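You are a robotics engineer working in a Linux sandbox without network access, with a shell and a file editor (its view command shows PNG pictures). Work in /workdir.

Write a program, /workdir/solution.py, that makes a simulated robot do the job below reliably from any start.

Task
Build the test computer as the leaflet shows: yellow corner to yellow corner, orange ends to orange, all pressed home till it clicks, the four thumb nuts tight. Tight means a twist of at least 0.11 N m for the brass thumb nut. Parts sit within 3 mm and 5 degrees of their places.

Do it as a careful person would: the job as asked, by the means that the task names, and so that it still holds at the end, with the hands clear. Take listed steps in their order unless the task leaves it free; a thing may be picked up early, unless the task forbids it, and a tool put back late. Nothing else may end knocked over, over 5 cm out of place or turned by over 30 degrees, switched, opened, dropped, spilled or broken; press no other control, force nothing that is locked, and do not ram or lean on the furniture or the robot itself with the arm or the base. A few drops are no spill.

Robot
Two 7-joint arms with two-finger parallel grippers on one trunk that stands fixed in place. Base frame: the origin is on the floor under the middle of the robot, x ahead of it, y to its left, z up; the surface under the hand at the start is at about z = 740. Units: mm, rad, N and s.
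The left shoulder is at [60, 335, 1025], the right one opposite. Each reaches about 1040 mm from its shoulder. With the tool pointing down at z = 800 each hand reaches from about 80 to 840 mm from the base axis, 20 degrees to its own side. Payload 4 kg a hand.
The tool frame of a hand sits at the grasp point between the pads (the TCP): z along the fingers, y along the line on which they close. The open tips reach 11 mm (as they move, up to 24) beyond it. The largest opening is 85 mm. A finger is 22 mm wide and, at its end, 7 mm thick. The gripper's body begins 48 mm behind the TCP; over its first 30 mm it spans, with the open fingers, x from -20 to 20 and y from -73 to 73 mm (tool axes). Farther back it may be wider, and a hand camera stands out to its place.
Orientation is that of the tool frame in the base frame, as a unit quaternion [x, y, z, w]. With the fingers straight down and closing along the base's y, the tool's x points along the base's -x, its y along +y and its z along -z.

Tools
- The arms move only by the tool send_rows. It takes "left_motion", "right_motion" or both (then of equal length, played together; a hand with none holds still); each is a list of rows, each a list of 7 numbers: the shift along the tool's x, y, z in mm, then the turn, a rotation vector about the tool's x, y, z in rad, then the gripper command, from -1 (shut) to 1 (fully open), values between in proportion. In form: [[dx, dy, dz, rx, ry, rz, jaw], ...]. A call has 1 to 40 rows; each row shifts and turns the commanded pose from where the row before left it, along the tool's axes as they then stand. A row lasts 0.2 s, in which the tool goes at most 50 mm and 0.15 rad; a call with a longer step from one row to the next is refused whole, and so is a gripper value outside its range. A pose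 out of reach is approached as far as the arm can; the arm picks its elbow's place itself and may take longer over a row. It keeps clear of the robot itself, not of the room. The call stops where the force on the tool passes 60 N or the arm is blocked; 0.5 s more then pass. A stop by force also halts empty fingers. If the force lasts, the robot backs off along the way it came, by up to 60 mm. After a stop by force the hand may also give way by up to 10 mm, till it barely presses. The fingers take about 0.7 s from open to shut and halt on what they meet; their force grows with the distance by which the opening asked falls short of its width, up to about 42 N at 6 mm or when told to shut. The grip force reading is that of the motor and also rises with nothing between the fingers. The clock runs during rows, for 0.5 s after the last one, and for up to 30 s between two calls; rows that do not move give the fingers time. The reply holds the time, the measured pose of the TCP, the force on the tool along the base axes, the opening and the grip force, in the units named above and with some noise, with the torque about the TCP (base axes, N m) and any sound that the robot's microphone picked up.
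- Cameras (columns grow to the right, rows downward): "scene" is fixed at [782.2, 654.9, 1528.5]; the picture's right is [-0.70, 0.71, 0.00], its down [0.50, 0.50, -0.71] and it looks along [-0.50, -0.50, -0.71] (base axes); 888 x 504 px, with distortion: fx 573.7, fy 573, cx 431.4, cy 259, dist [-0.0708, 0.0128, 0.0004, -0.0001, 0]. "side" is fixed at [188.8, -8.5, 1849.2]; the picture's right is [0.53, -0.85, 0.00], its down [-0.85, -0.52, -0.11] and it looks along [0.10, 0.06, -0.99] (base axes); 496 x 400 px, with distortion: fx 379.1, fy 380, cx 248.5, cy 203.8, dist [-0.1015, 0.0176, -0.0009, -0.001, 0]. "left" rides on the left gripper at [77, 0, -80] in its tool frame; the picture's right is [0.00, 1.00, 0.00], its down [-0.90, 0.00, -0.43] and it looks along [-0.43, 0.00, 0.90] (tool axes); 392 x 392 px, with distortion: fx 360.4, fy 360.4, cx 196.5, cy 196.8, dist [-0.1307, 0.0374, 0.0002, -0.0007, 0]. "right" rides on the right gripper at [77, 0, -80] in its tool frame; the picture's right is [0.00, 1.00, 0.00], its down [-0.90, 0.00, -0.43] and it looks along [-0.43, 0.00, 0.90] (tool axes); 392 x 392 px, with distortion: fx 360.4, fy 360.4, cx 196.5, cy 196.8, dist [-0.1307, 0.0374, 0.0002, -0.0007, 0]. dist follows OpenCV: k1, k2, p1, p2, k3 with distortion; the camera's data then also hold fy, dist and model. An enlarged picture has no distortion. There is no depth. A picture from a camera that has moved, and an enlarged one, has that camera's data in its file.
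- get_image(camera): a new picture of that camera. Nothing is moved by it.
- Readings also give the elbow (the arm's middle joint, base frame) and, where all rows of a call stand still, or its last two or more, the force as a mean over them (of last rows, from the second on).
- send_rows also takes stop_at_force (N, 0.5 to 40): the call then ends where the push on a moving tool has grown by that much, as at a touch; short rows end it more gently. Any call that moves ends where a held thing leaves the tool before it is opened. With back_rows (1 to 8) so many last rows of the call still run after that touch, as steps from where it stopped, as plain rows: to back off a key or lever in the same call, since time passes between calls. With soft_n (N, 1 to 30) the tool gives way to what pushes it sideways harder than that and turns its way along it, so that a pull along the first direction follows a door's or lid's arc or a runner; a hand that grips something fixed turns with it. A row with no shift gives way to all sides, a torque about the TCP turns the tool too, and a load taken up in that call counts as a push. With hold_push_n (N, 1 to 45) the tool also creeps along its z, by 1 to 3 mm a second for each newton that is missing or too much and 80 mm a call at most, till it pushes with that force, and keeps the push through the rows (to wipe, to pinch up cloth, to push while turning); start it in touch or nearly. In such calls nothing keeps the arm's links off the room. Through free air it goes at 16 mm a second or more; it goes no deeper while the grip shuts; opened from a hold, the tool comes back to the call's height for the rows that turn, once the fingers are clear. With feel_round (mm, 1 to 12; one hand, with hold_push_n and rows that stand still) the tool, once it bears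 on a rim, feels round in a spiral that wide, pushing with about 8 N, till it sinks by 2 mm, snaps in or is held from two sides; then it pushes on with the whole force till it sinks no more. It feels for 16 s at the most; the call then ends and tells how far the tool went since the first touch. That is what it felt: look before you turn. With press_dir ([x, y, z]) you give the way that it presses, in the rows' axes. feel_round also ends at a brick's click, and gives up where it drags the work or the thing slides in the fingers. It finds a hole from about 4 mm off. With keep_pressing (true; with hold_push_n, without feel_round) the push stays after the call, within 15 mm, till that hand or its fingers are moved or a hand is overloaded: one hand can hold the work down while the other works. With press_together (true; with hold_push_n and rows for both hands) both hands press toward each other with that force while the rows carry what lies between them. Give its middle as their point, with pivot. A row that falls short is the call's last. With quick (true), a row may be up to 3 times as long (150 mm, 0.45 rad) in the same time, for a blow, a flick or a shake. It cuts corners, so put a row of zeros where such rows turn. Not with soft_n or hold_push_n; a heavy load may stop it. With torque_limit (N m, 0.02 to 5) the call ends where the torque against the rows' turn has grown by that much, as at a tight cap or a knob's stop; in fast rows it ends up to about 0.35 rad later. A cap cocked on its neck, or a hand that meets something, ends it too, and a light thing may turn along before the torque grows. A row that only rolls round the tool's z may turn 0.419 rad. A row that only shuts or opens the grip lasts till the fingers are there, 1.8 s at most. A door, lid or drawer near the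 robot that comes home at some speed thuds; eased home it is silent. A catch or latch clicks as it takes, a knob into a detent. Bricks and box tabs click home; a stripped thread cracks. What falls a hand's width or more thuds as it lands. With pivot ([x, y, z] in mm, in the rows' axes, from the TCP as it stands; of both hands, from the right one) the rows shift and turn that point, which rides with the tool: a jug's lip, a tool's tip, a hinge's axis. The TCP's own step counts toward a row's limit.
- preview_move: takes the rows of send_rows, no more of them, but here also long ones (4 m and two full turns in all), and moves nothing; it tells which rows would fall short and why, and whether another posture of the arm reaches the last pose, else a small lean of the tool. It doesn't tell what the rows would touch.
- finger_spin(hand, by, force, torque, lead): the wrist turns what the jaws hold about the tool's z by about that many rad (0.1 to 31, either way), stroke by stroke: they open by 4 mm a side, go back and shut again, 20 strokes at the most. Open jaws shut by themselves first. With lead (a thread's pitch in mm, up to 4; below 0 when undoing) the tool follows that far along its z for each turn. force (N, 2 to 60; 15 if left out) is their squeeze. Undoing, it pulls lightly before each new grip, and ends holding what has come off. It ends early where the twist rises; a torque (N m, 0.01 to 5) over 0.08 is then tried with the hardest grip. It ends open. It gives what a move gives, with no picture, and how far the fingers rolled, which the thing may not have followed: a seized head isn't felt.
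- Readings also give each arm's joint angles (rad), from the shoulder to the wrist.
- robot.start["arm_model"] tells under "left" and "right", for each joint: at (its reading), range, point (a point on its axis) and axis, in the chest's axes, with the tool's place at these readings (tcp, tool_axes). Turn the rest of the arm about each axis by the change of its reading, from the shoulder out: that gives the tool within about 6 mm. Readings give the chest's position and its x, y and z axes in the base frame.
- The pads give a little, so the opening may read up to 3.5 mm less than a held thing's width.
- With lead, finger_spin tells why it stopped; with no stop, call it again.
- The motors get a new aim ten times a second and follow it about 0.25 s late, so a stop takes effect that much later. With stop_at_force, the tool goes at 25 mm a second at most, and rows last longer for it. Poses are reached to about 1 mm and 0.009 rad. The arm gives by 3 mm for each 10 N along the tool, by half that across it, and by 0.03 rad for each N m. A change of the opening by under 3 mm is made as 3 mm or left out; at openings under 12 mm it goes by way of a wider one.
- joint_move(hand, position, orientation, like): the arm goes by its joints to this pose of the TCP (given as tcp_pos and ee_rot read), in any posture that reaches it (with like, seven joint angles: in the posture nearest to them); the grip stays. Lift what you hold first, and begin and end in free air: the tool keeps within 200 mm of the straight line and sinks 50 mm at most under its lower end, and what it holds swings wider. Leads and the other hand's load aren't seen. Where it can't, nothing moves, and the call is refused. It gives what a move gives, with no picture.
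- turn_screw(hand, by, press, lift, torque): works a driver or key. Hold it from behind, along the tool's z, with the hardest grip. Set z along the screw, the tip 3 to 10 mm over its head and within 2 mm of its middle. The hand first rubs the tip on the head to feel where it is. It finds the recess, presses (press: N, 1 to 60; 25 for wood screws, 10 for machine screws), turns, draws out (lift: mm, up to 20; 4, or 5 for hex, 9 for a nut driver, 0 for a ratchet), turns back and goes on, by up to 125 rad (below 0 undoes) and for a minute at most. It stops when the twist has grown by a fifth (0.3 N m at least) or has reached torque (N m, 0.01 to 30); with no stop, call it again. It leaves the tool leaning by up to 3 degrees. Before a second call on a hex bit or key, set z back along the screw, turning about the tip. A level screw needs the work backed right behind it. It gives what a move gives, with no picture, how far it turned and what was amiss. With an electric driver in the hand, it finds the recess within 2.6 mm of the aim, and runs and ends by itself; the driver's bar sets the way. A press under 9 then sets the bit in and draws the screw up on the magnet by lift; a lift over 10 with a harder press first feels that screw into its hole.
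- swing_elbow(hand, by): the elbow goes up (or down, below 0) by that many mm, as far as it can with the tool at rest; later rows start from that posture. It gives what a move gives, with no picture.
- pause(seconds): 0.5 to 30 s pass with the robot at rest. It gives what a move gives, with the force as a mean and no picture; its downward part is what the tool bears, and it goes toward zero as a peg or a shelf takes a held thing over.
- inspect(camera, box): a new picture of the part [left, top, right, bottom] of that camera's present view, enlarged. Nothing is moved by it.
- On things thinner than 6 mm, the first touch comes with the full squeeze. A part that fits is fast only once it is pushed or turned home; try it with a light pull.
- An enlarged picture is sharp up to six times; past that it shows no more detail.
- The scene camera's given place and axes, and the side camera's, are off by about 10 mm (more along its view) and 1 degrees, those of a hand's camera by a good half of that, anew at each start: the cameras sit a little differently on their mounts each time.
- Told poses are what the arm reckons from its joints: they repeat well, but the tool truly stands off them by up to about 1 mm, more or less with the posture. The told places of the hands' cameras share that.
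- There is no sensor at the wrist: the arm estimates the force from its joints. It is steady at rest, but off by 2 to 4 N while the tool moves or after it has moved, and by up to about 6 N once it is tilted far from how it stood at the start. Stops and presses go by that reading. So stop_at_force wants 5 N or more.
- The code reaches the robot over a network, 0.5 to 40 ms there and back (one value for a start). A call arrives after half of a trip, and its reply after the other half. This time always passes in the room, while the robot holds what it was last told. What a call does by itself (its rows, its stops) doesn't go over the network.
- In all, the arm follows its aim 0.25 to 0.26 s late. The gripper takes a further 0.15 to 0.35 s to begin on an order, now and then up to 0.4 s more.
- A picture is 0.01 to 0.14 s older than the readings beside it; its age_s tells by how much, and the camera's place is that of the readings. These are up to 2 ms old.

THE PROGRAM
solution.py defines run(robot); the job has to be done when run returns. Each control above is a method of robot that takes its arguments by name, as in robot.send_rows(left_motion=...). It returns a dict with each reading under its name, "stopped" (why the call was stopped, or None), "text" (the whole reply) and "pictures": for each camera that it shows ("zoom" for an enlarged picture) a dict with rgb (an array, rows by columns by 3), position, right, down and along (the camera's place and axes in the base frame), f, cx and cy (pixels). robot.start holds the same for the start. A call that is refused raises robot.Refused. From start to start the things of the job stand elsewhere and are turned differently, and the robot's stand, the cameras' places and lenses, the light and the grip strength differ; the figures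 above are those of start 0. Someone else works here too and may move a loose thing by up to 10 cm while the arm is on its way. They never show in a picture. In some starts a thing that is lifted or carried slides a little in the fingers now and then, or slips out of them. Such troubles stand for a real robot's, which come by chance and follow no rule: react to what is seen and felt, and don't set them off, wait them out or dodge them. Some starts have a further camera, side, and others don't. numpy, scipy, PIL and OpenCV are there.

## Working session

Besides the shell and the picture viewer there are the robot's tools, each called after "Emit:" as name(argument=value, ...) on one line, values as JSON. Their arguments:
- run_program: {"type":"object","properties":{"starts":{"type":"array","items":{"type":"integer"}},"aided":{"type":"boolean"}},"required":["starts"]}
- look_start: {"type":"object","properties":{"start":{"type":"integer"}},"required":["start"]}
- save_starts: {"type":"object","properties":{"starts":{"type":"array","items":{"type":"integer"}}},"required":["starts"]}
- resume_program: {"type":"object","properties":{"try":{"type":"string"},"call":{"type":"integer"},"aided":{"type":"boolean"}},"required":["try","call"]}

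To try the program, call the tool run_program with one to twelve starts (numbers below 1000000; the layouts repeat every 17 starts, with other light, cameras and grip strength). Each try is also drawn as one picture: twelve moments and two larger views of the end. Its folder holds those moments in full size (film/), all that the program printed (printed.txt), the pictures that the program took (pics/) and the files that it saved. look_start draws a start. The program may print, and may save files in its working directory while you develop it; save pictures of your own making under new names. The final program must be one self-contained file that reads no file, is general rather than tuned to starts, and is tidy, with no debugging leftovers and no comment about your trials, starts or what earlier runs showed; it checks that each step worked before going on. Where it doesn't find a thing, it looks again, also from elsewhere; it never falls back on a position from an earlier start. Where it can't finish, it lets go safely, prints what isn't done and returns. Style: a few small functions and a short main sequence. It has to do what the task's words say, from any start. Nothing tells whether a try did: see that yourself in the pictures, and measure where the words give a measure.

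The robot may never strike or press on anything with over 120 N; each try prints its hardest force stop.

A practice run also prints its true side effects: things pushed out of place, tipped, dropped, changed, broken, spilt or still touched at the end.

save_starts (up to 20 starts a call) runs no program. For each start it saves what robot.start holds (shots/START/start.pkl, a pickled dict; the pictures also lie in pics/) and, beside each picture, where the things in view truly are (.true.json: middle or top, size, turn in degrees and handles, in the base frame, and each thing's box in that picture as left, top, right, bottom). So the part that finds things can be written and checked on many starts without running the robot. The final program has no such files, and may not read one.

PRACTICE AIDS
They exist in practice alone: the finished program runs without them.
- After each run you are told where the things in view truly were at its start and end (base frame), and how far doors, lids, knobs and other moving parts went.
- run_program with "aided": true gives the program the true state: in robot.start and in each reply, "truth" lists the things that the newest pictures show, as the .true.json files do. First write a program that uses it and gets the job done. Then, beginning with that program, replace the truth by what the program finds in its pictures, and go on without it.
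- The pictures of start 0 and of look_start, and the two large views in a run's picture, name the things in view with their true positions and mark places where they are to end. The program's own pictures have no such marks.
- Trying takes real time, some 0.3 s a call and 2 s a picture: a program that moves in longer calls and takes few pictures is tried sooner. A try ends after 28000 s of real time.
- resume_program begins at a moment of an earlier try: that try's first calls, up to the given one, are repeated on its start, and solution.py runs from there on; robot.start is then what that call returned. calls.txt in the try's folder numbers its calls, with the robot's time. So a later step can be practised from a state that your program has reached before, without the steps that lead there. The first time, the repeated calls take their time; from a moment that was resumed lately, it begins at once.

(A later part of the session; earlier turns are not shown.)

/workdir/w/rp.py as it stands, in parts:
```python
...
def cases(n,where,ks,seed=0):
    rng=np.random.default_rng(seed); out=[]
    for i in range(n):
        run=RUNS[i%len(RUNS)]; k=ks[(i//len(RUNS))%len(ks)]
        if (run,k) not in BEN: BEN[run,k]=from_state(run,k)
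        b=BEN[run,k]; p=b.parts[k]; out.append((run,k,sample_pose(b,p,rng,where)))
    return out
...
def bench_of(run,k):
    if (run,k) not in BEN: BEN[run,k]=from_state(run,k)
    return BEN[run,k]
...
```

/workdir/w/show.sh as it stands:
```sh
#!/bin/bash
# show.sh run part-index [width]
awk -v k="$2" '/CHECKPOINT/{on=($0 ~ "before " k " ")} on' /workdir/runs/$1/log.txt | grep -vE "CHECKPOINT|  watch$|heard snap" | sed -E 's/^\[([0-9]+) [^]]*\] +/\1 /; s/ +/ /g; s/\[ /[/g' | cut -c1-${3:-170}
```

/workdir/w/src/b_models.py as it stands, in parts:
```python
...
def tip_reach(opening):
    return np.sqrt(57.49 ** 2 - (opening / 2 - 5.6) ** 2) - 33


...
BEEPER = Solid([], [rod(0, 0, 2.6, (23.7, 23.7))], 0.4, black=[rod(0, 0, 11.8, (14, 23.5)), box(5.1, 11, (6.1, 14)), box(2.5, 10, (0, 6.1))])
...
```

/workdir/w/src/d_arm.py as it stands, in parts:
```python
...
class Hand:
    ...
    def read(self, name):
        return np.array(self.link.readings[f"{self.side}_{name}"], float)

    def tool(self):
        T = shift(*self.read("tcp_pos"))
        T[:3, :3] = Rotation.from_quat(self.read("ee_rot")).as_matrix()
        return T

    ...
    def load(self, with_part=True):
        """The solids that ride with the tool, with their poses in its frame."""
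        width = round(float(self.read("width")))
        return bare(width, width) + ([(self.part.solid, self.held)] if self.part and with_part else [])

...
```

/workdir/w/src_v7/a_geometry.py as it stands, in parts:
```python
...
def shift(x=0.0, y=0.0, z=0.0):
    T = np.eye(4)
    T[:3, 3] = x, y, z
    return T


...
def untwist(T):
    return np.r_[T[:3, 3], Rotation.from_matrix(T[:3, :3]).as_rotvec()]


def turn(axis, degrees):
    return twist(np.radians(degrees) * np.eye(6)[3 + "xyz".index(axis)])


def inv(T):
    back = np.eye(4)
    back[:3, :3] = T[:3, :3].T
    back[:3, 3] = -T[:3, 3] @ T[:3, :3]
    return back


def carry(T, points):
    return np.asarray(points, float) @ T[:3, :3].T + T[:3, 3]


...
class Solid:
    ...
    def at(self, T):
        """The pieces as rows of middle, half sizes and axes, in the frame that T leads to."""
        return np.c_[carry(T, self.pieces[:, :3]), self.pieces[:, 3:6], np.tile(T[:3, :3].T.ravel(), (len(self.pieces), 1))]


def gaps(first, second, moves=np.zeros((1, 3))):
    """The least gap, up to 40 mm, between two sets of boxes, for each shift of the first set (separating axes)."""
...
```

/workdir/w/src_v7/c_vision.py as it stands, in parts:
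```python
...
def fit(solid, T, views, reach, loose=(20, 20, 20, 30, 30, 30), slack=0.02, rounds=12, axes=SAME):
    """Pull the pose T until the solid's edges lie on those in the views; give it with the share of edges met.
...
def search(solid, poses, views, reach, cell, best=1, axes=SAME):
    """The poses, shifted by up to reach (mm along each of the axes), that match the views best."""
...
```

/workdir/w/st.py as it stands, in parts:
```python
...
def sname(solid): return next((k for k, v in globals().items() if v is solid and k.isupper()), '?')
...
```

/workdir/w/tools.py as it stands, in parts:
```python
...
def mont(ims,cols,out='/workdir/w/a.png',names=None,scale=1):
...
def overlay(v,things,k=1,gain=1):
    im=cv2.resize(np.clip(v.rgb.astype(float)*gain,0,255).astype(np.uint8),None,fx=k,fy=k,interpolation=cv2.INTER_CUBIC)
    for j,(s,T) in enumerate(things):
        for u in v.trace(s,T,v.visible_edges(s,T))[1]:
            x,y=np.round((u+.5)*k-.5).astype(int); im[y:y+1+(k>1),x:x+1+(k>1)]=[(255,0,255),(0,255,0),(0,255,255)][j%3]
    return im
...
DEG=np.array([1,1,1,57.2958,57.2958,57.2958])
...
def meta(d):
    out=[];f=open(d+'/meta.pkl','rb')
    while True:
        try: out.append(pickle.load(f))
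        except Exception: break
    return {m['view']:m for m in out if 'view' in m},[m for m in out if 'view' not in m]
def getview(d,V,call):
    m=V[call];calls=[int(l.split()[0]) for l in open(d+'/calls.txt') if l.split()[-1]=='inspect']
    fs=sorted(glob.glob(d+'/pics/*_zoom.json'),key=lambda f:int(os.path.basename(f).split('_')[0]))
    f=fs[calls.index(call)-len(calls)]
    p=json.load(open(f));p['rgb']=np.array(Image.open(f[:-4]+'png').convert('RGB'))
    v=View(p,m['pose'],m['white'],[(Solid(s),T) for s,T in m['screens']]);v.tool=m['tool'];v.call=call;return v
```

```bash
cd /workdir; cp -r w/src w/src_v8; cat > w/t40.py <<'E'
exec(open('/workdir/w/rp.py').read())
C=pickle.load(open('/workdir/w/cases.pkl','rb')); B=pickle.load(open('/workdir/w/bad.pkl','rb'))
for where in C:
    for i in B[where]:
        run,k,T=C[where][i]; b=bench_of(run,k); p=b.parts[k]
        K=inv(b.frame)@T
        things=b.things(p)
        near=sorted((round(float(gaps(p.solid.at(T),o.at(P)[[j]])[0]),0),sname(o),j) for o,P in things for j in range(len(o.pieces)))
        print(where,i,p.name[:6],np.round(carry(K,p.solid.middle)),'z',np.round(K[:3,2],1),[(g,n[:4],j) for g,n,j in near[1:4] if g<25])
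E
python3 w/t40.py
```

```text
scatter 3 thumb  [-169.  220.  -31.] z [-0.8 -0.7  0. ] [(1.0, 'FLOO', 1), (19.0, 'NUT', 0), (21.0, 'NUT', 1)]
scatter 36 wirele [ -17. -229.  -23.] z [0.9 0.5 0. ] [(9.0, 'COOL', 1), (9.0, 'COOL', 6), (11.0, 'COOL', 7)]
scatter 91 beeper [ -97. -457.  -32.] z [1.  0.3 0. ] []
scatter 95 beeper [  -7. -277.  -21.] z [-0.6  0.8  0. ] [(6.0, 'HOLD', 8), (12.0, 'FLOO', 0), (14.0, 'FAN', 0)]
scatter 117 beeper [ -19. -283.  -22.] z [ 0.4 -0.9  0.4] [(10.0, 'HOLD', 1), (12.0, 'FLOO', 0), (16.0, 'HOLD', 8)]
scatter 134 wirele [ -19. -220.  -23.] z [-0.4 -0.9  0. ] [(8.0, 'HOLD', 0), (10.0, 'COOL', 1), (12.0, 'FLOO', 0)]
scatter 142 beeper [ -99. -286.  -21.] z [-0.6  0.8  0. ] [(5.0, 'HOLD', 1), (8.0, 'HOLD', 4), (12.0, 'FLOO', 0)]
scatter 156 wirele [ -35. -244.  -23.] z [-0.6 -0.8  0. ] [(2.0, 'HOLD', 1), (8.0, 'HOLD', 0), (12.0, 'FLOO', 0)]
scatter 161 wirele [ -94. -227.  -23.] z [ 1.  -0.3  0. ] [(3.0, 'HOLD', 0), (7.0, 'HOLD', 3), (12.0, 'FLOO', 0)]
scatter 166 beeper [-100. -308.  -22.] z [0.5 0.8 0.4] [(2.0, 'HOLD', 1), (9.0, 'HOLD', 5), (12.0, 'FLOO', 0)]
scatter 186 beeper [-144. -354.  -22.] z [-0.5 -0.8  0.4] [(1.0, 'HOLD', 6), (10.0, 'BOOT', 0), (12.0, 'BOOT', 1)]
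scatter 204 wirele [ -94. -216.  -23.] z [ 0.7 -0.7  0. ] [(1.0, 'HOLD', 0), (6.0, 'HOLD', 3), (12.0, 'FLOO', 0)]
scatter 209 wirele [ -98. -214.  -23.] z [-1.   0.3  0. ] [(1.0, 'FLOO', 1), (8.0, 'HOLD', 0), (12.0, 'FLOO', 0)]
scatter 211 beeper [-173. -258.  -33.] z [0.6 0.7 0.4] [(1.0, 'FLOO', 1), (23.0, 'FURN', 3), (24.0, 'HOLD', 4)]
scatter 214 beeper [-129. -297.  -22.] z [-0.9 -0.1  0.4] [(1.0, 'FLOO', 1), (12.0, 'FLOO', 0), (14.0, 'HOLD', 4)]
scatter 233 wirele [ -30. -239.  -23.] z [-0.3  1.   0. ] [(5.0, 'HOLD', 0), (8.0, 'HOLD', 1), (12.0, 'FLOO', 0)]
scatter 240 thumb  [-171.  266.  -31.] z [0.7 0.7 0. ] [(2.0, 'FLOO', 1)]
board 23 securi [17. 37.  3.] z [ 0.9 -0.4  0. ] [(3.0, 'BOAR', 15), (3.0, 'HEAT', 2), (3.0, 'HEAT', 9)]
board 25 beeper [ 31. -23.   5.] z [ 0.  -0.9  0.4] [(2.0, 'BOAR', 12), (6.0, 'BOAR', 4), (8.0, 'BOAR', 13)]
board 26 beeper [-44.  38.   6.] z [ 0.7 -0.7  0. ] [(3.0, 'BOAR', 15), (3.0, 'FRAM', 0), (6.0, 'BOAR', 2)]
board 28 beeper [84. -2.  6.] z [0.3 1.  0. ] [(3.0, 'BOAR', 7), (14.0, 'PLAT', 0), (19.0, 'HEAT', 2)]
board 30 boot s [84. 46.  4.] z [-0.9 -0.3  0. ] [(1.0, 'BOAR', 7), (3.0, 'BOAR', 8), (3.0, 'BOAR', 15)]
board 39 thumb  [  74. -100.    7.] z [-0. -0.  1.] [(4.0, 'PLAT', 1), (6.0, 'NUT', 0), (8.0, 'NUT', 1)]
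board 56 securi [-87.   2.   3.] z [ 1.  -0.1  0. ] [(2.0, 'BOAR', 3), (6.0, 'BOAR', 11), (14.0, 'PLAT', 0)]
board 60 beeper [ 28. -27.   6.] z [-0.1  1.   0. ] [(6.0, 'BOAR', 12), (8.0, 'WIRE', 1), (9.0, 'BOAR', 4)]
board 62 beeper [ 63. -65.   6.] z [-1.   0.1  0. ] [(4.0, 'BOAR', 7), (6.0, 'WIRE', 1), (7.0, 'BOAR', 5)]
board 63 beeper [ 25. -33.   6.] z [-0.8  0.6  0. ] [(7.0, 'FRAM', 0), (7.0, 'WIRE', 1), (8.0, 'BOAR', 4)]
board 65 beeper [-55.  41.   6.] z [ 0.7 -0.7  0. ] [(1.0, 'BOAR', 15), (5.0, 'FRAM', 0), (9.0, 'BOAR', 2)]
board 86 wirele [ 87. -91.   4.] z [-1.  -0.2  0. ] [(3.0, 'PLAT', 1), (10.0, 'NUT', 0), (13.0, 'NUT', 1)]
board 90 securi [-75. -38.   3.] z [-0.5 -0.9  0. ] [(2.0, 'BOAR', 19), (5.0, 'BOAR', 10), (6.0, 'BOAR', 1)]
board 102 boot s [-21.  35.   4.] z [-1.   0.2  0. ] [(1.0, 'FRAM', 0), (3.0, 'BOAR', 15), (4.0, 'BOAR', 2)]
board 105 boot s [42. 98.  4.] z [ 1.  -0.1  0. ] [(1.0, 'BOAR', 18), (8.0, 'BOAR', 9), (11.0, 'BOAR', 17)]
board 110 thumb  [ 85. -61.   8.] z [-0.5 -0.8  0.4] [(1.0, 'BOAR', 7), (14.0, 'PLAT', 0)]
board 111 thumb  [ 77. -97.   8.] z [ 0.8 -0.5  0.4] [(3.0, 'PLAT', 1), (7.0, 'NUT', 0), (11.0, 'NUT', 1)]
board 113 thumb  [ 28. -72.   8.] z [-0.5  0.7  0.4] [(2.0, 'BOAR', 0), (2.0, 'BOAR', 5), (8.0, 'BOAR', 1)]
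board 121 wirele [-75. -26.   4.] z [-0.5 -0.8  0. ] [(0.0, 'BOAR', 27), (1.0, 'BOAR', 11), (4.0, 'BOAR', 10)]
board 129 securi [ 77. -96.   3.] z [ 0.8 -0.6  0. ] [(1.0, 'PLAT', 1), (2.0, 'NUT', 0), (5.0, 'NUT', 1)]
board 130 securi [-73. -27.   3.] z [ 0.7 -0.7  0. ] [(1.0, 'BOAR', 19), (6.0, 'BOAR', 10), (7.0, 'BOAR', 11)]
board 134 beeper [ 77. -90.   5.] z [-0.9 -0.2  0.4] [(4.0, 'NUT', 0), (7.0, 'NUT', 1), (8.0, 'PLAT', 3)]
board 138 boot s [ 75. -82.   4.] z [-0.9  0.5  0. ] [(5.0, 'NUT', 0), (7.0, 'WIRE', 1), (8.0, 'BOAR', 5)]
board 139 boot s [ 31. -28.   8.] z [0.3 0.9 0. ] [(2.0, 'HEAT', 2), (2.0, 'HEAT', 9), (3.0, 'BOAR', 4)]
board 140 boot s [ 69. -86.   4.] z [-0.5  0.9  0. ] [(1.0, 'PLAT', 1), (2.0, 'NUT', 0), (4.0, 'BOAR', 7)]
board 141 boot s [ 84. -73.   4.] z [0.4 0.9 0. ] [(5.0, 'BOAR', 7), (10.0, 'NUT', 0), (12.0, 'NUT', 1)]
board 143 boot s [-48.  34.   4.] z [0.9 0.4 0. ] [(0.0, 'BOAR', 27), (0.0, 'FRAM', 0), (5.0, 'BOAR', 2)]
board 163 securi [-64.  29.   3.] z [-0.1 -1.   0. ] [(6.0, 'BOAR', 3), (7.0, 'BOAR', 15), (7.0, 'FRAM', 0)]
board 167 securi [-2. 38.  3.] z [-0.9 -0.4  0. ] [(2.0, 'BOAR', 15), (3.0, 'FRAM', 0), (6.0, 'BOAR', 2)]
board 168 beeper [83. 50.  6.] z [-1.  -0.1  0. ] [(3.0, 'BOAR', 8), (5.0, 'BOAR', 15), (6.0, 'BOAR', 16)]
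board 171 beeper [ 26. -29.   6.] z [-0.7 -0.7  0. ] [(7.0, 'BOAR', 4), (7.0, 'BOAR', 26), (7.0, 'SECU', 1)]
board 179 boot s [64. 93.  8.] z [ 0.8 -0.6  0. ] [(1.0, 'BOAR', 18), (2.0, 'NUT', 0), (3.0, 'BOAR', 8)]
board 203 securi [20. 24.  3.] z [-0.2 -1.   0. ] [(3.0, 'FRAM', 0), (6.0, 'BOAR', 2), (6.0, 'HEAT', 2)]
board 205 beeper [-89.  43.   5.] z [ 0.6 -0.7  0.4] [(1.0, 'BOAR', 3), (7.0, 'BOAR', 15), (14.0, 'BOAR', 16)]
board 208 beeper [ 64. -76.   6.] z [0.3 1.  0. ] [(1.0, 'NUT', 0), (5.0, 'BOAR', 7), (5.0, 'NUT', 1)]
board 209 beeper [ 30. -87.   5.] z [-0.2  0.9  0.4] [(0.0, 'BOAR', 27), (4.0, 'BOAR', 5), (4.0, 'WIRE', 1)]
board 215 boot s [ 4. 40.  4.] z [ 1.  -0.1  0. ] [(1.0, 'BOAR', 15), (7.0, 'FRAM', 0), (8.0, 'HEAT', 2)]
```

```bash
cd /workdir; for r in runs/029_start*; do awk -v r=${r##*start} '/CHECKPOINT/{p=$6" "$7} /insert/{ if ($0 ~ /19:/ && $0 !~ /\*/) print r, p, $0}' $r/log.txt; done | sed -E 's/\[[0-9]+ [0-9]+ c[0-9]+\] +insert//; s/ +/ /g; s/\[ /[/g' | cut -c1-170; grep -n -A3 "left the tool" runs/029_start126/raw.txt | cut -c1-260 | head -12
```

```text
122 5 socket feel:[0.2 -0.1 0.8] 19:[0.2 0.4 -0.4] F18 30:[0.2 0.9 -2.6] F28 5:[0.1 0.7 -2.3] F6
122 9 beeper feel:[0. 0.4 5.1] 19:[0.1 0.5 4.8] F19 5:[0.1 0.2 5.1] F4
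122 9 beeper feel:[0. 0.3 6.6] 19:[-0.6 -1.8 4.9] F18 23:[-0.7 -2. 4.5] F22 5:[-0.7 -2.2 4.7] F6
122 9 beeper feel:[-0.1 -0.6 4.9] 19:[0.2 -0.3 4.4] F20 23:[0.4 0. 3.5] F23 5:[0.4 -0.4 3.8] F6
122 9 beeper feel:[-0.1 -0.7 6.1] 19:[-0. -0.4 5. ] F18 23:[0.2 0.2 4.4] F23 5:[0.2 -0.1 4.8] F6
122 9 beeper feel:[-1.1 0.1 5.4] 19:[-1.4 0.3 2. ] F15 23:[-1.5 0.2 1.7] F24 5:[-1.4 -0. 1.8] F4
122 10 boot feel:[-0.2 1.1 8.7] 19:[-0.1 1.2 8.6] F19 5:[-0.1 1.1 8.6] F5
122 10 boot feel:[-1.1 0.9 8.3] 19:[-0.9 0.6 8.1] F19 5:[-1. 0.6 8.1] F5
122 10 boot feel:[0. 0.9 8.2] 19:[0. 1.2 2.3] F8 30:[0. 1.5 -0.3] F30 5:[0. 1.4 -0.2] F6
122 12 memory feel:[0.3 -0.5 4.7] 19:[0.3 1.7 4.2] F16 30:[0.4 6. 3.1] F28 5:[0.4 3.4 3.3] F7
122 12 memory feel:[0.4 0.5 3.9] 19:[0.7 1.1 3.5] F17 30:[0.8 5. 2.9] F28 5:[0.9 2.2 3. ] F6
122 12 memory feel:[0.8 1.3 3.1] 19:[0.7 2. 3.2] F18 30:[0.7 4.9 2.5] F28 5:[0.6 3.4 2.5] F6
122 15 video feel:[0.7 0.1 7.2] 19:[1. -0.4 6.4] F16 30:[1.1 -0.4 6. ] F27 5:[1.1 -0.4 6. ] F5
122 15 video feel:[-0.7 0.4 7. ] 19:[-0.4 -0.2 6.7] F16 30:[-0.3 -0.3 6.3] F29 5:[-0.4 -0.2 6.5] F4
122 15 video feel:[0.6 1.4 7.1] 19:[1.1 1.2 6.3] F16 30:[1.3 1.1 5.9] F28 5:[1.2 1.1 5.9] F4
122 15 video feel:[0.8 0.1 9.5] 19:[1.2 1. 9. ] F17 5:[0.9 0.8 9.2] F3
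122 15 video feel:[0.6 -0.7 7.8] 19:[1.2 -1.7 6.7] F15 30:[1.3 -1.9 6.2] F27 5:[1.1 -1.8 6.4] F4
124 5 socket feel:[-0.2 0.4 1. ] 19:[0.1 0.9 -0.9] F18 30:[0.1 1.3 -2.7] F30 5:[0. 1.2 -1.9] F4
124 7 wireless feel:[0.1 -0. 6.1] 19:[0.3 1.8 2.2] F14 23:[0.6 2.6 -0.2] F21 5:[0.5 2.4 0.2] F6
124 7 wireless feel:[-0.1 0.2 5.6] 19:[0. 0.9 3.2] F14 23:[0. 2.4 -1. ] F20 5:[-0.1 2.2 -0.6] F6
124 7 wireless feel:[0. 0. 5.9] 19:[0.5 0.1 4.5] F19 23:[0.3 2. -0.6] F16 5:[0.3 1.8 -0.6] F5
124 8 security feel:[0.6 0.4 7.1] 19:[1. 0.4 6.6] F19 5:[0.8 0.4 6.7] F6
124 8 security feel:[-0.1 0.6 6.8] 19:[0.2 0.5 6.4] F19 5:[0.1 0.5 6.4] F4
124 8 security feel:[-0. -0.3 7.4] 19:[1. 0.4 6.7] F20 5:[0.8 0.3 6.8] F5
124 8 security feel:[0.2 0.1 6.9] 19:[1.8 -0.1 6.2] F20 5:[1.6 -0.2 6.3] F5
124 8 security feel:[0.2 -0.7 6.1] 19:[1.9 -0.4 5.6] F17 5:[1.8 -0.4 5.7] F5
124 9 beeper feel:[0. 0.2 5.4] 19:[1.2 0.6 5.3] F20 5:[1.1 1. 5.6] F4
124 9 beeper feel:[-1.2 -0.1 5.6] 19:[-0.5 -0. 5.1] F18 5:[-0.5 0.4 5.4] F5
124 10 boot feel:[0. 0.5 8.9] 19:[0. 0.4 8.6] F20 5:[0.1 0.5 8.6] F5
127 5 socket feel:[-0. 0.4 0.7] 19:[0.1 0.5 -0.5] F19 30:[0.2 1.3 -2.6] F29 5:[0.1 0.9 -1.7] F5
127 7 wireless feel:[-0.3 -0.2 6. ] 19:[0.1 0.2 5.1] F17 23:[0.1 0.4 4.9] F24 5:[-0. -0.1 5.3] F5
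127 7 wireless feel:[-1.2 -0.2 6.1] 19:[-1.1 0.1 5.2] F19 23:[-1.2 0.4 4.9] F23 5:[-1.2 -0.1 5.3] F6
127 7 wireless feel:[-0.3 -0.2 5.4] 19:[0.1 0.3 4.9] F18 5:[0.1 -0.3 5.4] F4
127 7 wireless feel:[-0.5 -0.4 6.4] 19:[-0.5 -0.4 6.3] F19 5:[-0.4 -0.6 6.4] F4
127 8 security feel:[-0.2 0.6 6. ] 19:[-0.1 0.5 5.6] F19 5:[-0.1 0.7 5.6] F5
127 8 security feel:[0.4 0.2 6.8] 19:[0.6 0. 6.7] F19 5:[0.7 0.2 6.8] F6
127 9 beeper feel:[-0.6 0. 6. ] 19:[0.3 -0.8 5.3] F18 5:[0.3 -1. 5.3] F4
127 9 beeper feel:[-0.6 0. 5.9] 19:[-0.3 -0.6 5.4] F18 5:[-0.4 -0.8 5.5] F5
127 9 beeper feel:[-0.1 -0.4 6. ] 19:[0.3 -0.2 5.5] F19 5:[0.2 -0.4 5.7] F6
127 9 beeper feel:[0.3 -0.2 5.8] 19:[0.5 -0.1 5.5] F19 5:[0.4 -0.4 5.7] F5
127 9 beeper feel:[0.2 0.1 5.8] 19:[0.4 0.1 5.6] F19 5:[0.4 -0.1 5.7] F6
128 5 socket feel:[0.2 0.2 1.5] 19:[0.6 0.4 0.1] F17 30:[0.7 0.6 -1.6] F30 5:[0.7 0.6 -0.6] F4
128 7 wireless feel:[-1.4 -0.1 3.6] 19:[-1.2 0.6 3.2] F18 23:[-1.1 1.6 0.7] F20 5:[-1. 1.5 0.7] F5
128 7 wireless feel:[-0.5 0.4 2.1] 19:[-0.4 0.6 2. ] F18 23:[-0.4 1. 0.9] F22 5:[-0.4 0.9 0.9] F5
128 7 wireless feel:[0.6 -0.4 6.6] 19:[1. -0.7 5.6] F14 23:[1.2 -0.7 5.3] F21 5:[1.2 -1. 5.6] F8
128 7 wireless feel:[-0.1 0.2 5.7] 19:[-0.1 0.4 5.3] F15 5:[-0.3 0.2 5.2] F6
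128 7 wireless feel:[0.2 0.6 5.6] 19:[1. 1.4 4.1] F14 23:[1.1 2.7 0.3] F20 5:[0.9 2. 1. ] F8
128 7 wireless feel:[0. -0.5 6.2] 19:[0.2 -0.3 5.2] F15 23:[0.7 1.2 1.7] F19 5:[0.3 1.7 -0.1] F6
128 7 wireless feel:[0.3 -0.5 6. ] 19:[0.4 -0.2 5.2] F15 23:[0.7 0.6 4. ] F20 5:[0.5 0.3 4.2] F8
128 7 wireless feel:[0.6 0.8 5.6] 19:[0.6 1.1 5.4] F16 5:[0.5 0.6 5.6] F7
128 7 wireless feel:[0.1 -0.1 4.7] 19:[0.4 0.1 4.2] F14 23:[0.9 2. -0.3] F20 5:[0.7 1.6 0.1] F8
130 5 socket feel:[0.1 0.1 1.6] 19:[-0.1 0.4 0.3] F18 30:[0.3 1.2 -1.6] F28 5:[-0.1 0.9 -0.8] F5
130 6 chipset feel:[-0.2 0.5 2.5] 19:[0. 1.3 1.4] F15 30:[0.1 1.9 0. ] F27 5:[0.2 1.7 0.3] F6
130 7 wireless feel:[-0.1 0.7 5.1] 19:[-0. 0.9 2.4] F15 23:[-0. 1.1 -0.2] F24 5:[-0. 1.2 0. ] F5
130 15 video feel:[0.6 0.2 7.8] 19:[1.1 -0.7 7. ] F16 30:[1.4 -0.8 6.5] F28 5:[1.1 -0.5 7. ] F4
130 15 video feel:[-0.3 -0.4 7.1] 19:[0.1 -0.8 6.6] F16 30:[0. -0.8 6.3] F28 5:[-0.1 -0.7 6.6] F5
130 15 video feel:[0.5 1. 7.1] 19:[0.6 1. 6.8] F17 30:[0.9 1. 6.6] F27 5:[0.8 1. 6.7] F4
130 15 video feel:[0.1 -0.9 9.8] 19:[2.1 -0.3 6.7] F14 30:[2.8 -0.2 4.2] F26 5:[2.2 0.2 4.5] F5
130 15 video feel:[0.3 -0.3 8.4] 19:[1. -0.7 7.6] F16 30:[1. -1. 6.8] F27 5:[0.7 -0.7 7.2] F5
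130 15 video feel:[-0.7 -0.3 7.8] 19:[-0.4 -0.8 7.3] F16 30:[-0.3 -0.9 7. ] F28 5:[-0.7 -0.6 7.4] F4
130 15 video feel:[0.3 0.7 7.6] 19:[0.4 0.7 7.3] F17 30:[0.6 0.4 6.7] F27 5:[0.5 0.4 6.7] F4
132 5 socket feel:[-0.1 -0.1 1.2] 19:[-0.1 0.3 -0.1] F17 30:[-0. 0.6 -1.8] F29 5:[0.1 0.5 -1. ] F6
132 7 wireless feel:[-0. -0. 6.7] 19:[0.2 0.1 6.5] F18 5:[0.2 -0. 6.6] F5
132 7 wireless feel:[-0.1 -0.2 6.7] 19:[0.1 -0.2 6.6] F18 5:[-0. -0.4 6.7] F5
132 7 wireless feel:[-0.6 0.2 6.8] 19:[-0.5 0.3 6.7] F18 5:[-0.5 0.1 6.8] F6
132 7 wireless feel:[1.1 0.1 6.8] 19:[1.1 0.2 6.4] F19 5:[1. 0.1 6.4] F5
133 5 socket feel:[-0.1 0.3 1.6] 19:[0. 0.7 0.3] F17 30:[0.4 1.2 -1. ] F28 5:[0.5 1. -0.9] F5
133 6 chipset feel:[-0.1 -0.5 1.7] 19:[-0.2 -0.7 1.3] F20 30:[0.6 -0.8 -2.5] F25 5:[0.6 -0.8 -2.5] F4
134 7 wireless feel:[-0.3 0.8 5.6] 19:[-0.3 0.9 5.4] F20 5:[-0.3 0.8 5.5] F4
134 7 wireless feel:[-1.3 0.4 5.3] 19:[-1.2 0.4 4.8] F19 5:[-1.2 0.2 4.8] F4
134 9 beeper feel:[0.4 -0.3 6.3] 19:[1. 0.9 5.3] F15 23:[1.3 1.8 4.9] F22 5:[1.2 2.1 5.1] F5
134 9 beeper feel:[0.2 -0.6 5.2] 19:[0.5 -0. 4.8] F18 5:[0.4 0.2 5. ] F6
134 9 beeper feel:[-0.1 -0.2 5.3] 19:[0.6 -0.4 4.8] F18 5:[0.4 -0.1 5. ] F5
134 9 beeper feel:[0.4 -0. 5.2] 19:[0.7 -0. 4.9] F19 5:[0.6 0.3 5.1] F5
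134 9 beeper feel:[0.5 -0.6 5.2] 19:[0.7 -0.9 4.9] F18 5:[0.6 -0.6 5.1] F4
134 9 beeper feel:[0.6 -0.6 6.1] 19:[0.5 -0.7 5.7] F20 5:[0.4 -0.4 6. ] F6
134 9 beeper feel:[-0.2 0.3 5.8] 19:[-0.3 0.5 5.4] F17 5:[-0.4 0.8 5.6] F6
134 9 beeper feel:[0. 0. 6.] 19:[0.2 -0.5 5.5] F18 5:[0.1 -0.2 5.8] F4
134 9 beeper feel:[0.2 0. 6.2] 19:[0.7 -0.3 5.4] F17 23:[1. -0.3 5.1] F22 5:[0.8 0. 5.4] F6
134 9 beeper feel:[0. 0.3 5.6] 19:[0.2 0.2 5.3] F20 5:[0.1 0.5 5.7] F6
134 9 beeper feel:[0.3 -0.6 5.6] 19:[0.1 -0.2 5.1] F19 5:[-0.1 0.3 5.2] F5
134 9 beeper feel:[-0.2 0. 5.4] 19:[-0.1 -0.1 5.1] F20 5:[-0.3 0.3 5.5] F4
134 9 beeper feel:[0.2 0.2 5.7] 19:[0.6 0.2 5.3] F18 5:[0.4 0.5 5.6] F4
134 9 beeper feel:[-0.1 0.3 5.1] 19:[0.1 0. 4.8] F17 5:[0. 0.3 5. ] F4
134 9 beeper feel:[0.5 -0.3 6.3] 19:[0. 0.4 5.7] F17 5:[-0.1 0.5 6. ] F5
134 9 beeper feel:[0.4 -0.1 5.9] 19:[0.6 0.1 5.7] F19 5:[0.4 0.4 5.9] F6
134 9 beeper feel:[-0.5 0.1 5.8] 19:[-0.1 -0. 5.3] F19 5:[-0.3 0.3 5.6] F5
134 9 beeper feel:[0.6 0.2 5.6] 19:[0.8 0.1 5.1] F20 5:[0.7 0.3 5.4] F4
134 9 beeper feel:[-0.1 -0.3 6. ] 19:[0.3 -0.4 5.5] F17 5:[0.1 -0.2 5.8] F6
134 9 beeper feel:[-0.5 -0. 5.6] 19:[-0.4 0.2 5.4] F18 5:[-0.4 0.3 5.6] F5
134 9 beeper feel:[0. -0.1 5.7] 19:[0.3 -0.3 5.2] F19 5:[0.2 -0. 5.6] F5
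134 9 beeper feel:[0.1 -0.3 6.8] 19:[0.7 -0.6 5.2] F17 23:[1. -0.8 3.6] F20 5:[0.7 -0.7 4. ] F6
134 9 beeper feel:[0.3 -0.4 6.1] 19:[0.6 -0.1 5.4] F19 5:[0.4 -0.2 3. ] F5
134 9 beeper feel:[0.6 0.4 4.9] 19:[0.7 0.3 4.6] F18 5:[0.6 0.2 5.1] F5
134 9 beeper feel:[-0.3 -0.4 5.5] 19:[-0.1 -0.2 5.1] F18 5:[-0.3 -0.4 5.3] F4
134 9 beeper feel:[-0.1 0. 6.1] 19:[0.1 0.3 5.9] F19 5:[0.1 -0.1 6.1] F4
134 9 beeper feel:[0.6 0.3 6.3] 19:[1.1 0. 5.9] F19 5:[0.9 0. 6.1] F6
134 9 beeper feel:[0.4 0.6 6. ] 19:[-0.2 -1.3 5. ] F18 23:[-2.3 -4.2 2.3] F17 5:[-2.3 -4.4 2.2] F6
409:[532 984.6] send_rows r 16 {'stop_at_force': 7} [374.7, 13.1, 814.2] F [0.0, -0.5, 2.4] M [0.1, -0.01, 0.34] w 0.0 22.0 q [0.613, 0.684, -0.335, 1.758, 0.325, 0.745, 2.035] right joints allow a turn about the tool's z of: [6.283, -1.745] stopped in row 4 (
410-[533 987.8] send_rows r 13  [455.9, -199.1, 1067.0] F [-0.1, 0.7, 1.0] M [-0.03, 0.05, 0.23] w 0.0 22.3 q [0.113, 0.281, -0.187, 1.468, -0.037, 1.415, 1.81] right joints allow a turn about the tool's z of: [5.76, -1.396]
411-[534 990.4] send_rows r 5  [455.9, -198.9, 1066.9] F [-0.1, 0.8, 1.1] M [-0.04, 0.02, 0.23] w 85.2 0.1 q [0.113, 0.283, -0.187, 1.468, -0.037, 1.415, 1.808] right joints allow a turn about the tool's z of: [5.76, -1.396]
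412-[536 992.3] send_rows r 6  [416.5, -8.1, 1036.8] F [-0.2, -0.5, 2.0] M [0.09, -0.16, 0.07] w 85.2 0.1 q [0.314, 0.426, -0.278, 1.433, -0.269, 1.288, 1.595] right joints allow a turn about the tool's z of: [5.061, -2.618]
--
467:[603 1091.2] send_rows r 3 {'stop_at_force': 25} [358.0, -272.2, 795.7] F [-1.0, -0.4, 1.4] M [0.14, -0.27, 0.06] w 46.1 1.5 q [0.206, 0.471, 0.035, 2.309, -0.066, 0.358, -0.11] right joints allow a turn about the tool's z of: [4.189, -4.538] stopped in ro
468-[604 1092.3] send_rows r 1  [358.0, -272.2, 795.7] F [-1.0, -0.2, 1.3] M [0.13, -0.25, 0.05] w 71.2 0.2 q [0.206, 0.471, 0.035, 2.309, -0.066, 0.358, -0.11] right joints allow a turn about the tool's z of: [4.189, -4.538]
469-[605 1093.2] send_rows r 2  [358.2, -272.4, 807.9] F [0.3, -0.2, 2.3] M [0.09, 0.02, 0.01] w 71.2 0.0 q [0.211, 0.436, 0.04, 2.3, -0.063, 0.401, -0.115] right joints allow a turn about the tool's z of: [4.189, -4.538]
470-[606 1094.5] send_rows r 4  [357.7, -272.5, 845.8] F [-0.2, -0.6, 2.1] M [0.02, -0.26, 0.11] w 71.2 0.0 q [0.222, 0.33, 0.052, 2.258, -0.047, 0.55, -0.129] right joints allow a turn about the tool's z of: [4.363, -4.712]
```

```bash
cd /workdir; w/show.sh 029_start134 9 150 | grep -vE "insert|narrow|genexpr" | head -50; w/show.sh 029_start122 9 150 | grep -vE "narrow|genexpr" | head -40
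```

```text
675 plan beeper module [-14.3 -452.4 -33.1] tilt 91 DETOUR slant 26 right cost 11.9 w 24 open 38/38 slant at goal 26
678 refit grasp BEEPER moved [0.8 -1. 0. ] [-0.2 0.4 1.3] score 0.49
684 grasped beeper module width 23.5 of 23.5
691 feel set_down 7 False short by [-0.4 -0.8 0.1] F [-0.5 -0.2 -1.3]
691 release beeper module [115.5 270.1 -20.1] tilt 91 F [-0.5 -0.2 -1.3] w 23.5
708 recognise beeper module None 0 [119. 260.] 3 views 0.57 L 1 [102.1 266.1 -22.6] tilt 89 mid [504.7 222. 756.4]
708 plan beeper module [102.1 266.1 -22.6] tilt 89 ready slant 49 right cost 14.6 w 12 open 26/26 slant at goal 40
712 refit grasp BEEPER moved [1. -0.5 -0. ] [-0.4 -0.1 0.1] score 0.58
718 grasped beeper module width 12.2 of 11.8
725 refit check_hold BEEPER moved [1.2 0. 0. ] [3.3 -0.1 2.7] score 0.16
733 side check 3 views 0.34 [3.3 0. -0.3] [0.7 3.6 -4.5]
734 refit aim BOARD moved [0.5 0.3 0.1] [-0. 0. -0.] score 0.58
776 spots False
780 refit check_hold BEEPER moved [-1. -0. -0.] [6.4 0.7 1. ] score 0.21
787 side check 3 views 0.39 [0.6 0.1 -1.7] [-4.5 7.7 2.7]
791 refit check_hold BEEPER moved [-0.2 0.1 -0. ] [2.7 -0.1 2.4] score 0.3
792 refit aim BOARD moved [0.7 0.3 -0. ] [-0. -0. -0.] score 0.66
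867 spots False
871 refit check_hold BEEPER moved [-1.2 0.1 0. ] [0.9 0. 1.2] score 0.29
878 side check 3 views 0.34 [-0.1 -0.1 -0.7] [4.7 9. 1.9]
882 refit check_hold BEEPER moved [-0.3 -0.2 -0. ] [0. 0.1 -0.8] score 0.37
883 refit aim BOARD moved [0.7 0.5 0.3] [-0. 0. -0.] score 0.71
949 spots False
950 TROUBLE place the beeper module does not go into its place
950 put_away beeper module
953 feel set_down 7 False short by [0.1 -0.3 2. ] F [-0.6 -0.3 3.4]
953 release beeper module [102.1 265.7 -21.6] tilt 89 F [-0.6 -0.3 3.4] w 11.9
969 recognise beeper module None 0 [106. 256.] 3 views 0.66 L 1 [101. 263.2 -22.3] tilt 90 mid [503.9 219.3 756.5]
969 plan beeper module [101. 263.2 -22.3] tilt 90 ready slant 50 left cost 15.0 w 12 open 26/26 slant at goal 40
973 refit grasp BEEPER moved [0.5 0.5 -0. ] [-0.2 0.1 0.4] score 0.54
979 grasped beeper module width 11.9 of 11.8
986 refit check_hold BEEPER moved [0. 0. 0.] [-16.5 0.2 -4. ] score 0.47
996 side check 3 views 0.47 [0.2 0.2 -0.8] [-11.9 0.4 -14.3]
997 refit aim BOARD moved [0.1 0.1 -0.3] [-0.1 0. -0. ] score 0.6
1007 spots False
1011 refit check_hold BEEPER moved [0.3 -0.1 0. ] [1. 0.1 -1. ] score 0.49
1020 side check 3 views 0.51 [0.5 0.1 -0. ] [-0.3 1.3 -1.2]
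1024 refit check_hold BEEPER moved [-0.1 0. 0. ] [-0.5 -0.6 -0.1] score 0.49
1025 refit aim BOARD moved [-0.1 0.2 -0.3] [-0.1 0. -0. ] score 0.62
1064 spots False
1068 refit check_hold BEEPER moved [-0.4 -0.1 -0. ] [-4.5 -0.1 -1.9] score 0.25
1077 side check 3 views 0.49 [0. 0. -2.7] [-2.1 19.4 -3. ]
1079 TROUBLE travel no free way for the left arm
1079 put_away beeper module
1080 feel put_away 7 True short by [-2. 0.8 209. ] F [0.7 0.7 2.6]
1080 release beeper module [83.1 72.1 6.3] tilt 19 F [0.7 0.7 2.6] w 11.6
1097 recognise beeper module None 0 [81. 69.] 3 views 0.58 L 1 [69.8 79.8 5.3] tilt 90 mid [469.7 35. 784.1]
1097 TROUBLE plan no way was found to get hold of the beeper module
1111 recognise beeper module None 0 [71. 69.] 3 views 0.54 L 1 [69.8 79.7 5.4] tilt 90 mid [469.7 34.9 784.1]
1111 TROUBLE plan no way was found to get hold of the beeper module
767 plan beeper module [-147.9 -295. -22. ] tilt 90 DETOUR slant 1 left cost 9.7 w 24 open 38/38 slant at goal 10
772 refit grasp BEEPER moved [-0.7 -0. 0. ] [0.4 0.2 -0.8] score 0.49
778 grasped beeper module width 23.5 of 23.5
783 feel set_down 7 False short by [0.2 -0.9 1.8] F [-0.6 -0.6 5. ]
783 release beeper module [100.2 270.9 -21. ] tilt 90 F [-0.6 -0.6 5. ] w 23.5
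800 recognise beeper module None 0 [100. 260.] 3 views 0.6 L 1 [100.8 270.9 -21.8] tilt 90 mid [498.1 376.4 755.6]
800 plan beeper module [100.8 270.9 -21.8] tilt 90 ready slant 51 left cost 14.3 w 12 open 26/26 slant at goal 40
803 refit grasp BEEPER moved [0.3 0.8 -0. ] [-0.5 0.3 0.6] score 0.54
809 grasped beeper module width 12.0 of 11.8
815 refit check_hold BEEPER moved [0.2 0. -0. ] [1.2 -0.8 -2.3] score 0.25
823 side check 3 views 0.31 [2.5 -0.1 -1.8] [3.9 8.7 5.1]
824 refit aim BOARD moved [-0.5 -0.2 0.7] [-0. -0.1 0. ] score 0.5
831 insert feel:[0. 0.4 5.1] 19:[0.1 0.5 4.8] F19 5:[0.1 0.2 5.1] F4
840 insert feel:[0. 0.3 6.6] 19:[-0.6 -1.8 4.9] F18 23:[-0.7 -2. 4.5] F22 5:[-0.7 -2.2 4.7] F6
850 insert feel:[-0.1 -0.6 4.9] 19:[0.2 -0.3 4.4] F20 23:[0.4 0. 3.5] F23 5:[0.4 -0.4 3.8] F6
852 spots False
856 refit check_hold BEEPER moved [-1.5 -0.1 0. ] [-2.2 0.7 0.3] score 0.34
864 side check 3 views 0.44 [-1.6 -0.1 -1. ] [12.3 2.5 11. ]
869 refit check_hold BEEPER moved [-0.3 0.1 0. ] [0. -0.3 0.4] score 0.4
870 refit aim BOARD moved [0.3 -0.3 1.3] [-0.1 0.1 0.1] score 0.58
879 insert feel:[-0.1 -0.7 6.1] 19:[-0. -0.4 5. ] F18 23:[0.2 0.2 4.4] F23 5:[0.2 -0.1 4.8] F6
889 insert feel:[-1.1 0.1 5.4] 19:[-1.4 0.3 2. ] F15 23:[-1.5 0.2 1.7] F24 5:[-1.4 -0. 1.8] F4
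891 spots False
895 refit check_hold BEEPER moved [-0.4 0.1 0. ] [-1.5 -1.6 -0.7] score 0.48
900 survey check_hold got 1 of 2
900 side check 2 views 0.5 [-0.7 -0.1 0.9] [1.4 1.4 -0.8]
904 refit check_hold BEEPER moved [-0.1 0.1 -0. ] [0.2 0.1 0.4] score 0.46
905 refit aim BOARD moved [0.3 -0.3 1.5] [-0.1 0.1 0.1] score 0.59
905 TROUBLE place the beeper module has slid too far in the fingers
905 put_away beeper module
909 feel set_down 7 False short by [0.5 0. 2.3] F [0.2 -1.6 2.3]
909 release beeper module [91.9 252. -19.2] tilt 91 F [0.2 -1.6 2.3] w 12.0
928 recognise beeper module None 0 [100. 259.] 3 views 0.61 L 1 [92.2 253.1 -22. ] tilt 90 mid [498.5 378.3 755.5]
928 plan beeper module [92.2 253.1 -22. ] tilt 90 ready slant 40 left cost 19.0 w 12 open 26/26 slant at goal 50
931 refit grasp BEEPER moved [0.2 -1. 1.3] [0.1 -1.1 -0.1] score 0.64
937 grasped beeper module width 11.5 of 11.8
944 refit check_hold BEEPER moved [-0.3 -0.1 0. ] [0. -0.3 1.1] score 0.49
945 refit aim BOARD moved [-0.4 -0.5 0.1] [-0. 0. 0.2] score 0.57
952 insert feel:[0.2 0. 6.4] 19:[0.3 -0.2 0.1] F6* 5:[0.3 -0.2 0.1] F6
952 spots True
```

```bash
cd /workdir; cat > w/t41.py <<'E'
exec(open('/workdir/w/tools.py').read())
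ims=[];names=[]
for run,calls in (('029_start134',(733,787,878,996,1020,1077)),('029_start122',(823,864,900))):
    d='/workdir/runs/'+run; V,M=meta(d)
    for c in calls:
        m=next(m for m in M if m.get('label')=='%d_side_BEEPER'%c)
        views=[getview(d,V,k) for k in m['views']]; tool=views[0].tool; was=m['T']; solid=BEEPER; roll=10
        pinch=tool@shift(z=tip_reach(11.8)-5); out=[]
        for r in range(-60,61,15):
            slips=[pinch@turn('y',g)@inv(pinch)@was@turn('z',r) for g in range(-40,41,4)]
            G=search(solid,slips,views,(10,0,14),solid.radius/50+0.4,2,tool)
            T,s=max((fit(solid,g,views,1.5,(5,.15,5,roll,10,roll),.3,16,tool) for g in G),key=lambda f:f[1])
            out.append((s,r,untwist(inv(was)@T)*DEG,T))
        print(run[-3:],c,'%.2f'%m['score'],' '.join('%d>%.0f:%.2f'%(r,v[5],s) for s,r,v,T in out))
        t=time.time()
        slips=[pinch@turn('y',g)@inv(pinch)@was@turn('z',r) for g in range(-40,41,2) for r in range(-45,46,15)]
        G=search(solid,slips,views,(10,0,14),solid.radius/50+0.4,4,tool)
        T,s=max((fit(solid,g,views,1.5,(5,.15,5,roll,10,roll),.3,16,tool) for g in G),key=lambda f:f[1])
        print('    joint %.2f'%s,untwist(inv(was)@T)*DEG,'%.1fs'%(time.time()-t))
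        if c in (733,823): ims+=[overlay(v,[(solid,max(out,key=lambda o:o[0])[3])],1,1.5) for v in views]
mont(ims,3)
E
python3 w/t41.py
```

```text
134 733 0.34 -60>-70:0.32 -45>-50:0.29 -30>-29:0.29 -15>-0:0.33 0>0:0.34 15>3:0.33 30>25:0.31 45>50:0.51 60>50:0.51
    joint 0.51 [ 0.03 -0.31  0.19 -1.5   0.28 50.34] 0.6s
134 787 0.39 -60>-63:0.36 -45>-42:0.32 -30>-36:0.30 -15>-3:0.34 0>-3:0.34 15>14:0.37 30>46:0.57 45>46:0.56 60>46:0.56
    joint 0.56 [ 0.35 -0.52  0.17 -1.47 -0.63 46.08] 0.5s
134 878 0.34 -60>-58:0.33 -45>-55:0.34 -30>-24:0.29 -15>-22:0.35 0>-2:0.35 15>20:0.38 30>21:0.38 45>49:0.54 60>49:0.54
    joint 0.54 [-0.   -0.49  0.06 -1.68  0.91 49.22] 0.5s
134 996 0.47 -60>-69:0.30 -45>-47:0.33 -30>-26:0.34 -15>-2:0.53 0>-1:0.50 15>1:0.47 30>29:0.37 45>53:0.35 60>55:0.33
    joint 0.50 [ 0.3   0.1   0.    0.28 -0.58 -1.33] 0.6s
134 1020 0.51 -60>-50:0.31 -45>-49:0.31 -30>-22:0.30 -15>-0:0.50 0>0:0.51 15>0:0.51 30>29:0.33 45>48:0.36 60>51:0.35
    joint 0.51 [ 0.08 -0.05  0.   -0.01  0.02  0.01] 0.6s
134 1077 0.49 -60>-59:0.34 -45>-50:0.33 -30>-25:0.34 -15>-0:0.49 0>0:0.49 15>1:0.48 30>27:0.38 45>52:0.37 60>55:0.36
    joint 0.49 [-0.   -0.02  0.   -0.06  0.05  0.12] 0.6s
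122 823 0.31 -60>-64:0.29 -45>-44:0.27 -30>-20:0.37 -15>-17:0.36 0>-5:0.33 15>17:0.29 30>31:0.32 45>41:0.29 60>67:0.29
    joint 0.36 [ -0.68  -2.18   0.35  -6.06   1.02 -16.81] 0.7s
122 864 0.44 -60>-54:0.37 -45>-50:0.35 -30>-29:0.35 -15>-14:0.32 0>-0:0.44 15>-0:0.44 30>23:0.33 45>49:0.34 60>56:0.34
    joint 0.44 [-0.08  0.04 -0.03 -0.29 -0.03 -0.32] 0.5s
122 900 0.50 -60>-54:0.40 -45>-53:0.36 -30>-30:0.34 -15>-3:0.46 0>0:0.50 15>15:0.35 30>23:0.36 45>49:0.33 60>60:0.36
    joint 0.51 [ 0.07 -1.42  0.34 -4.35 -0.38  0.13] 0.4s
```

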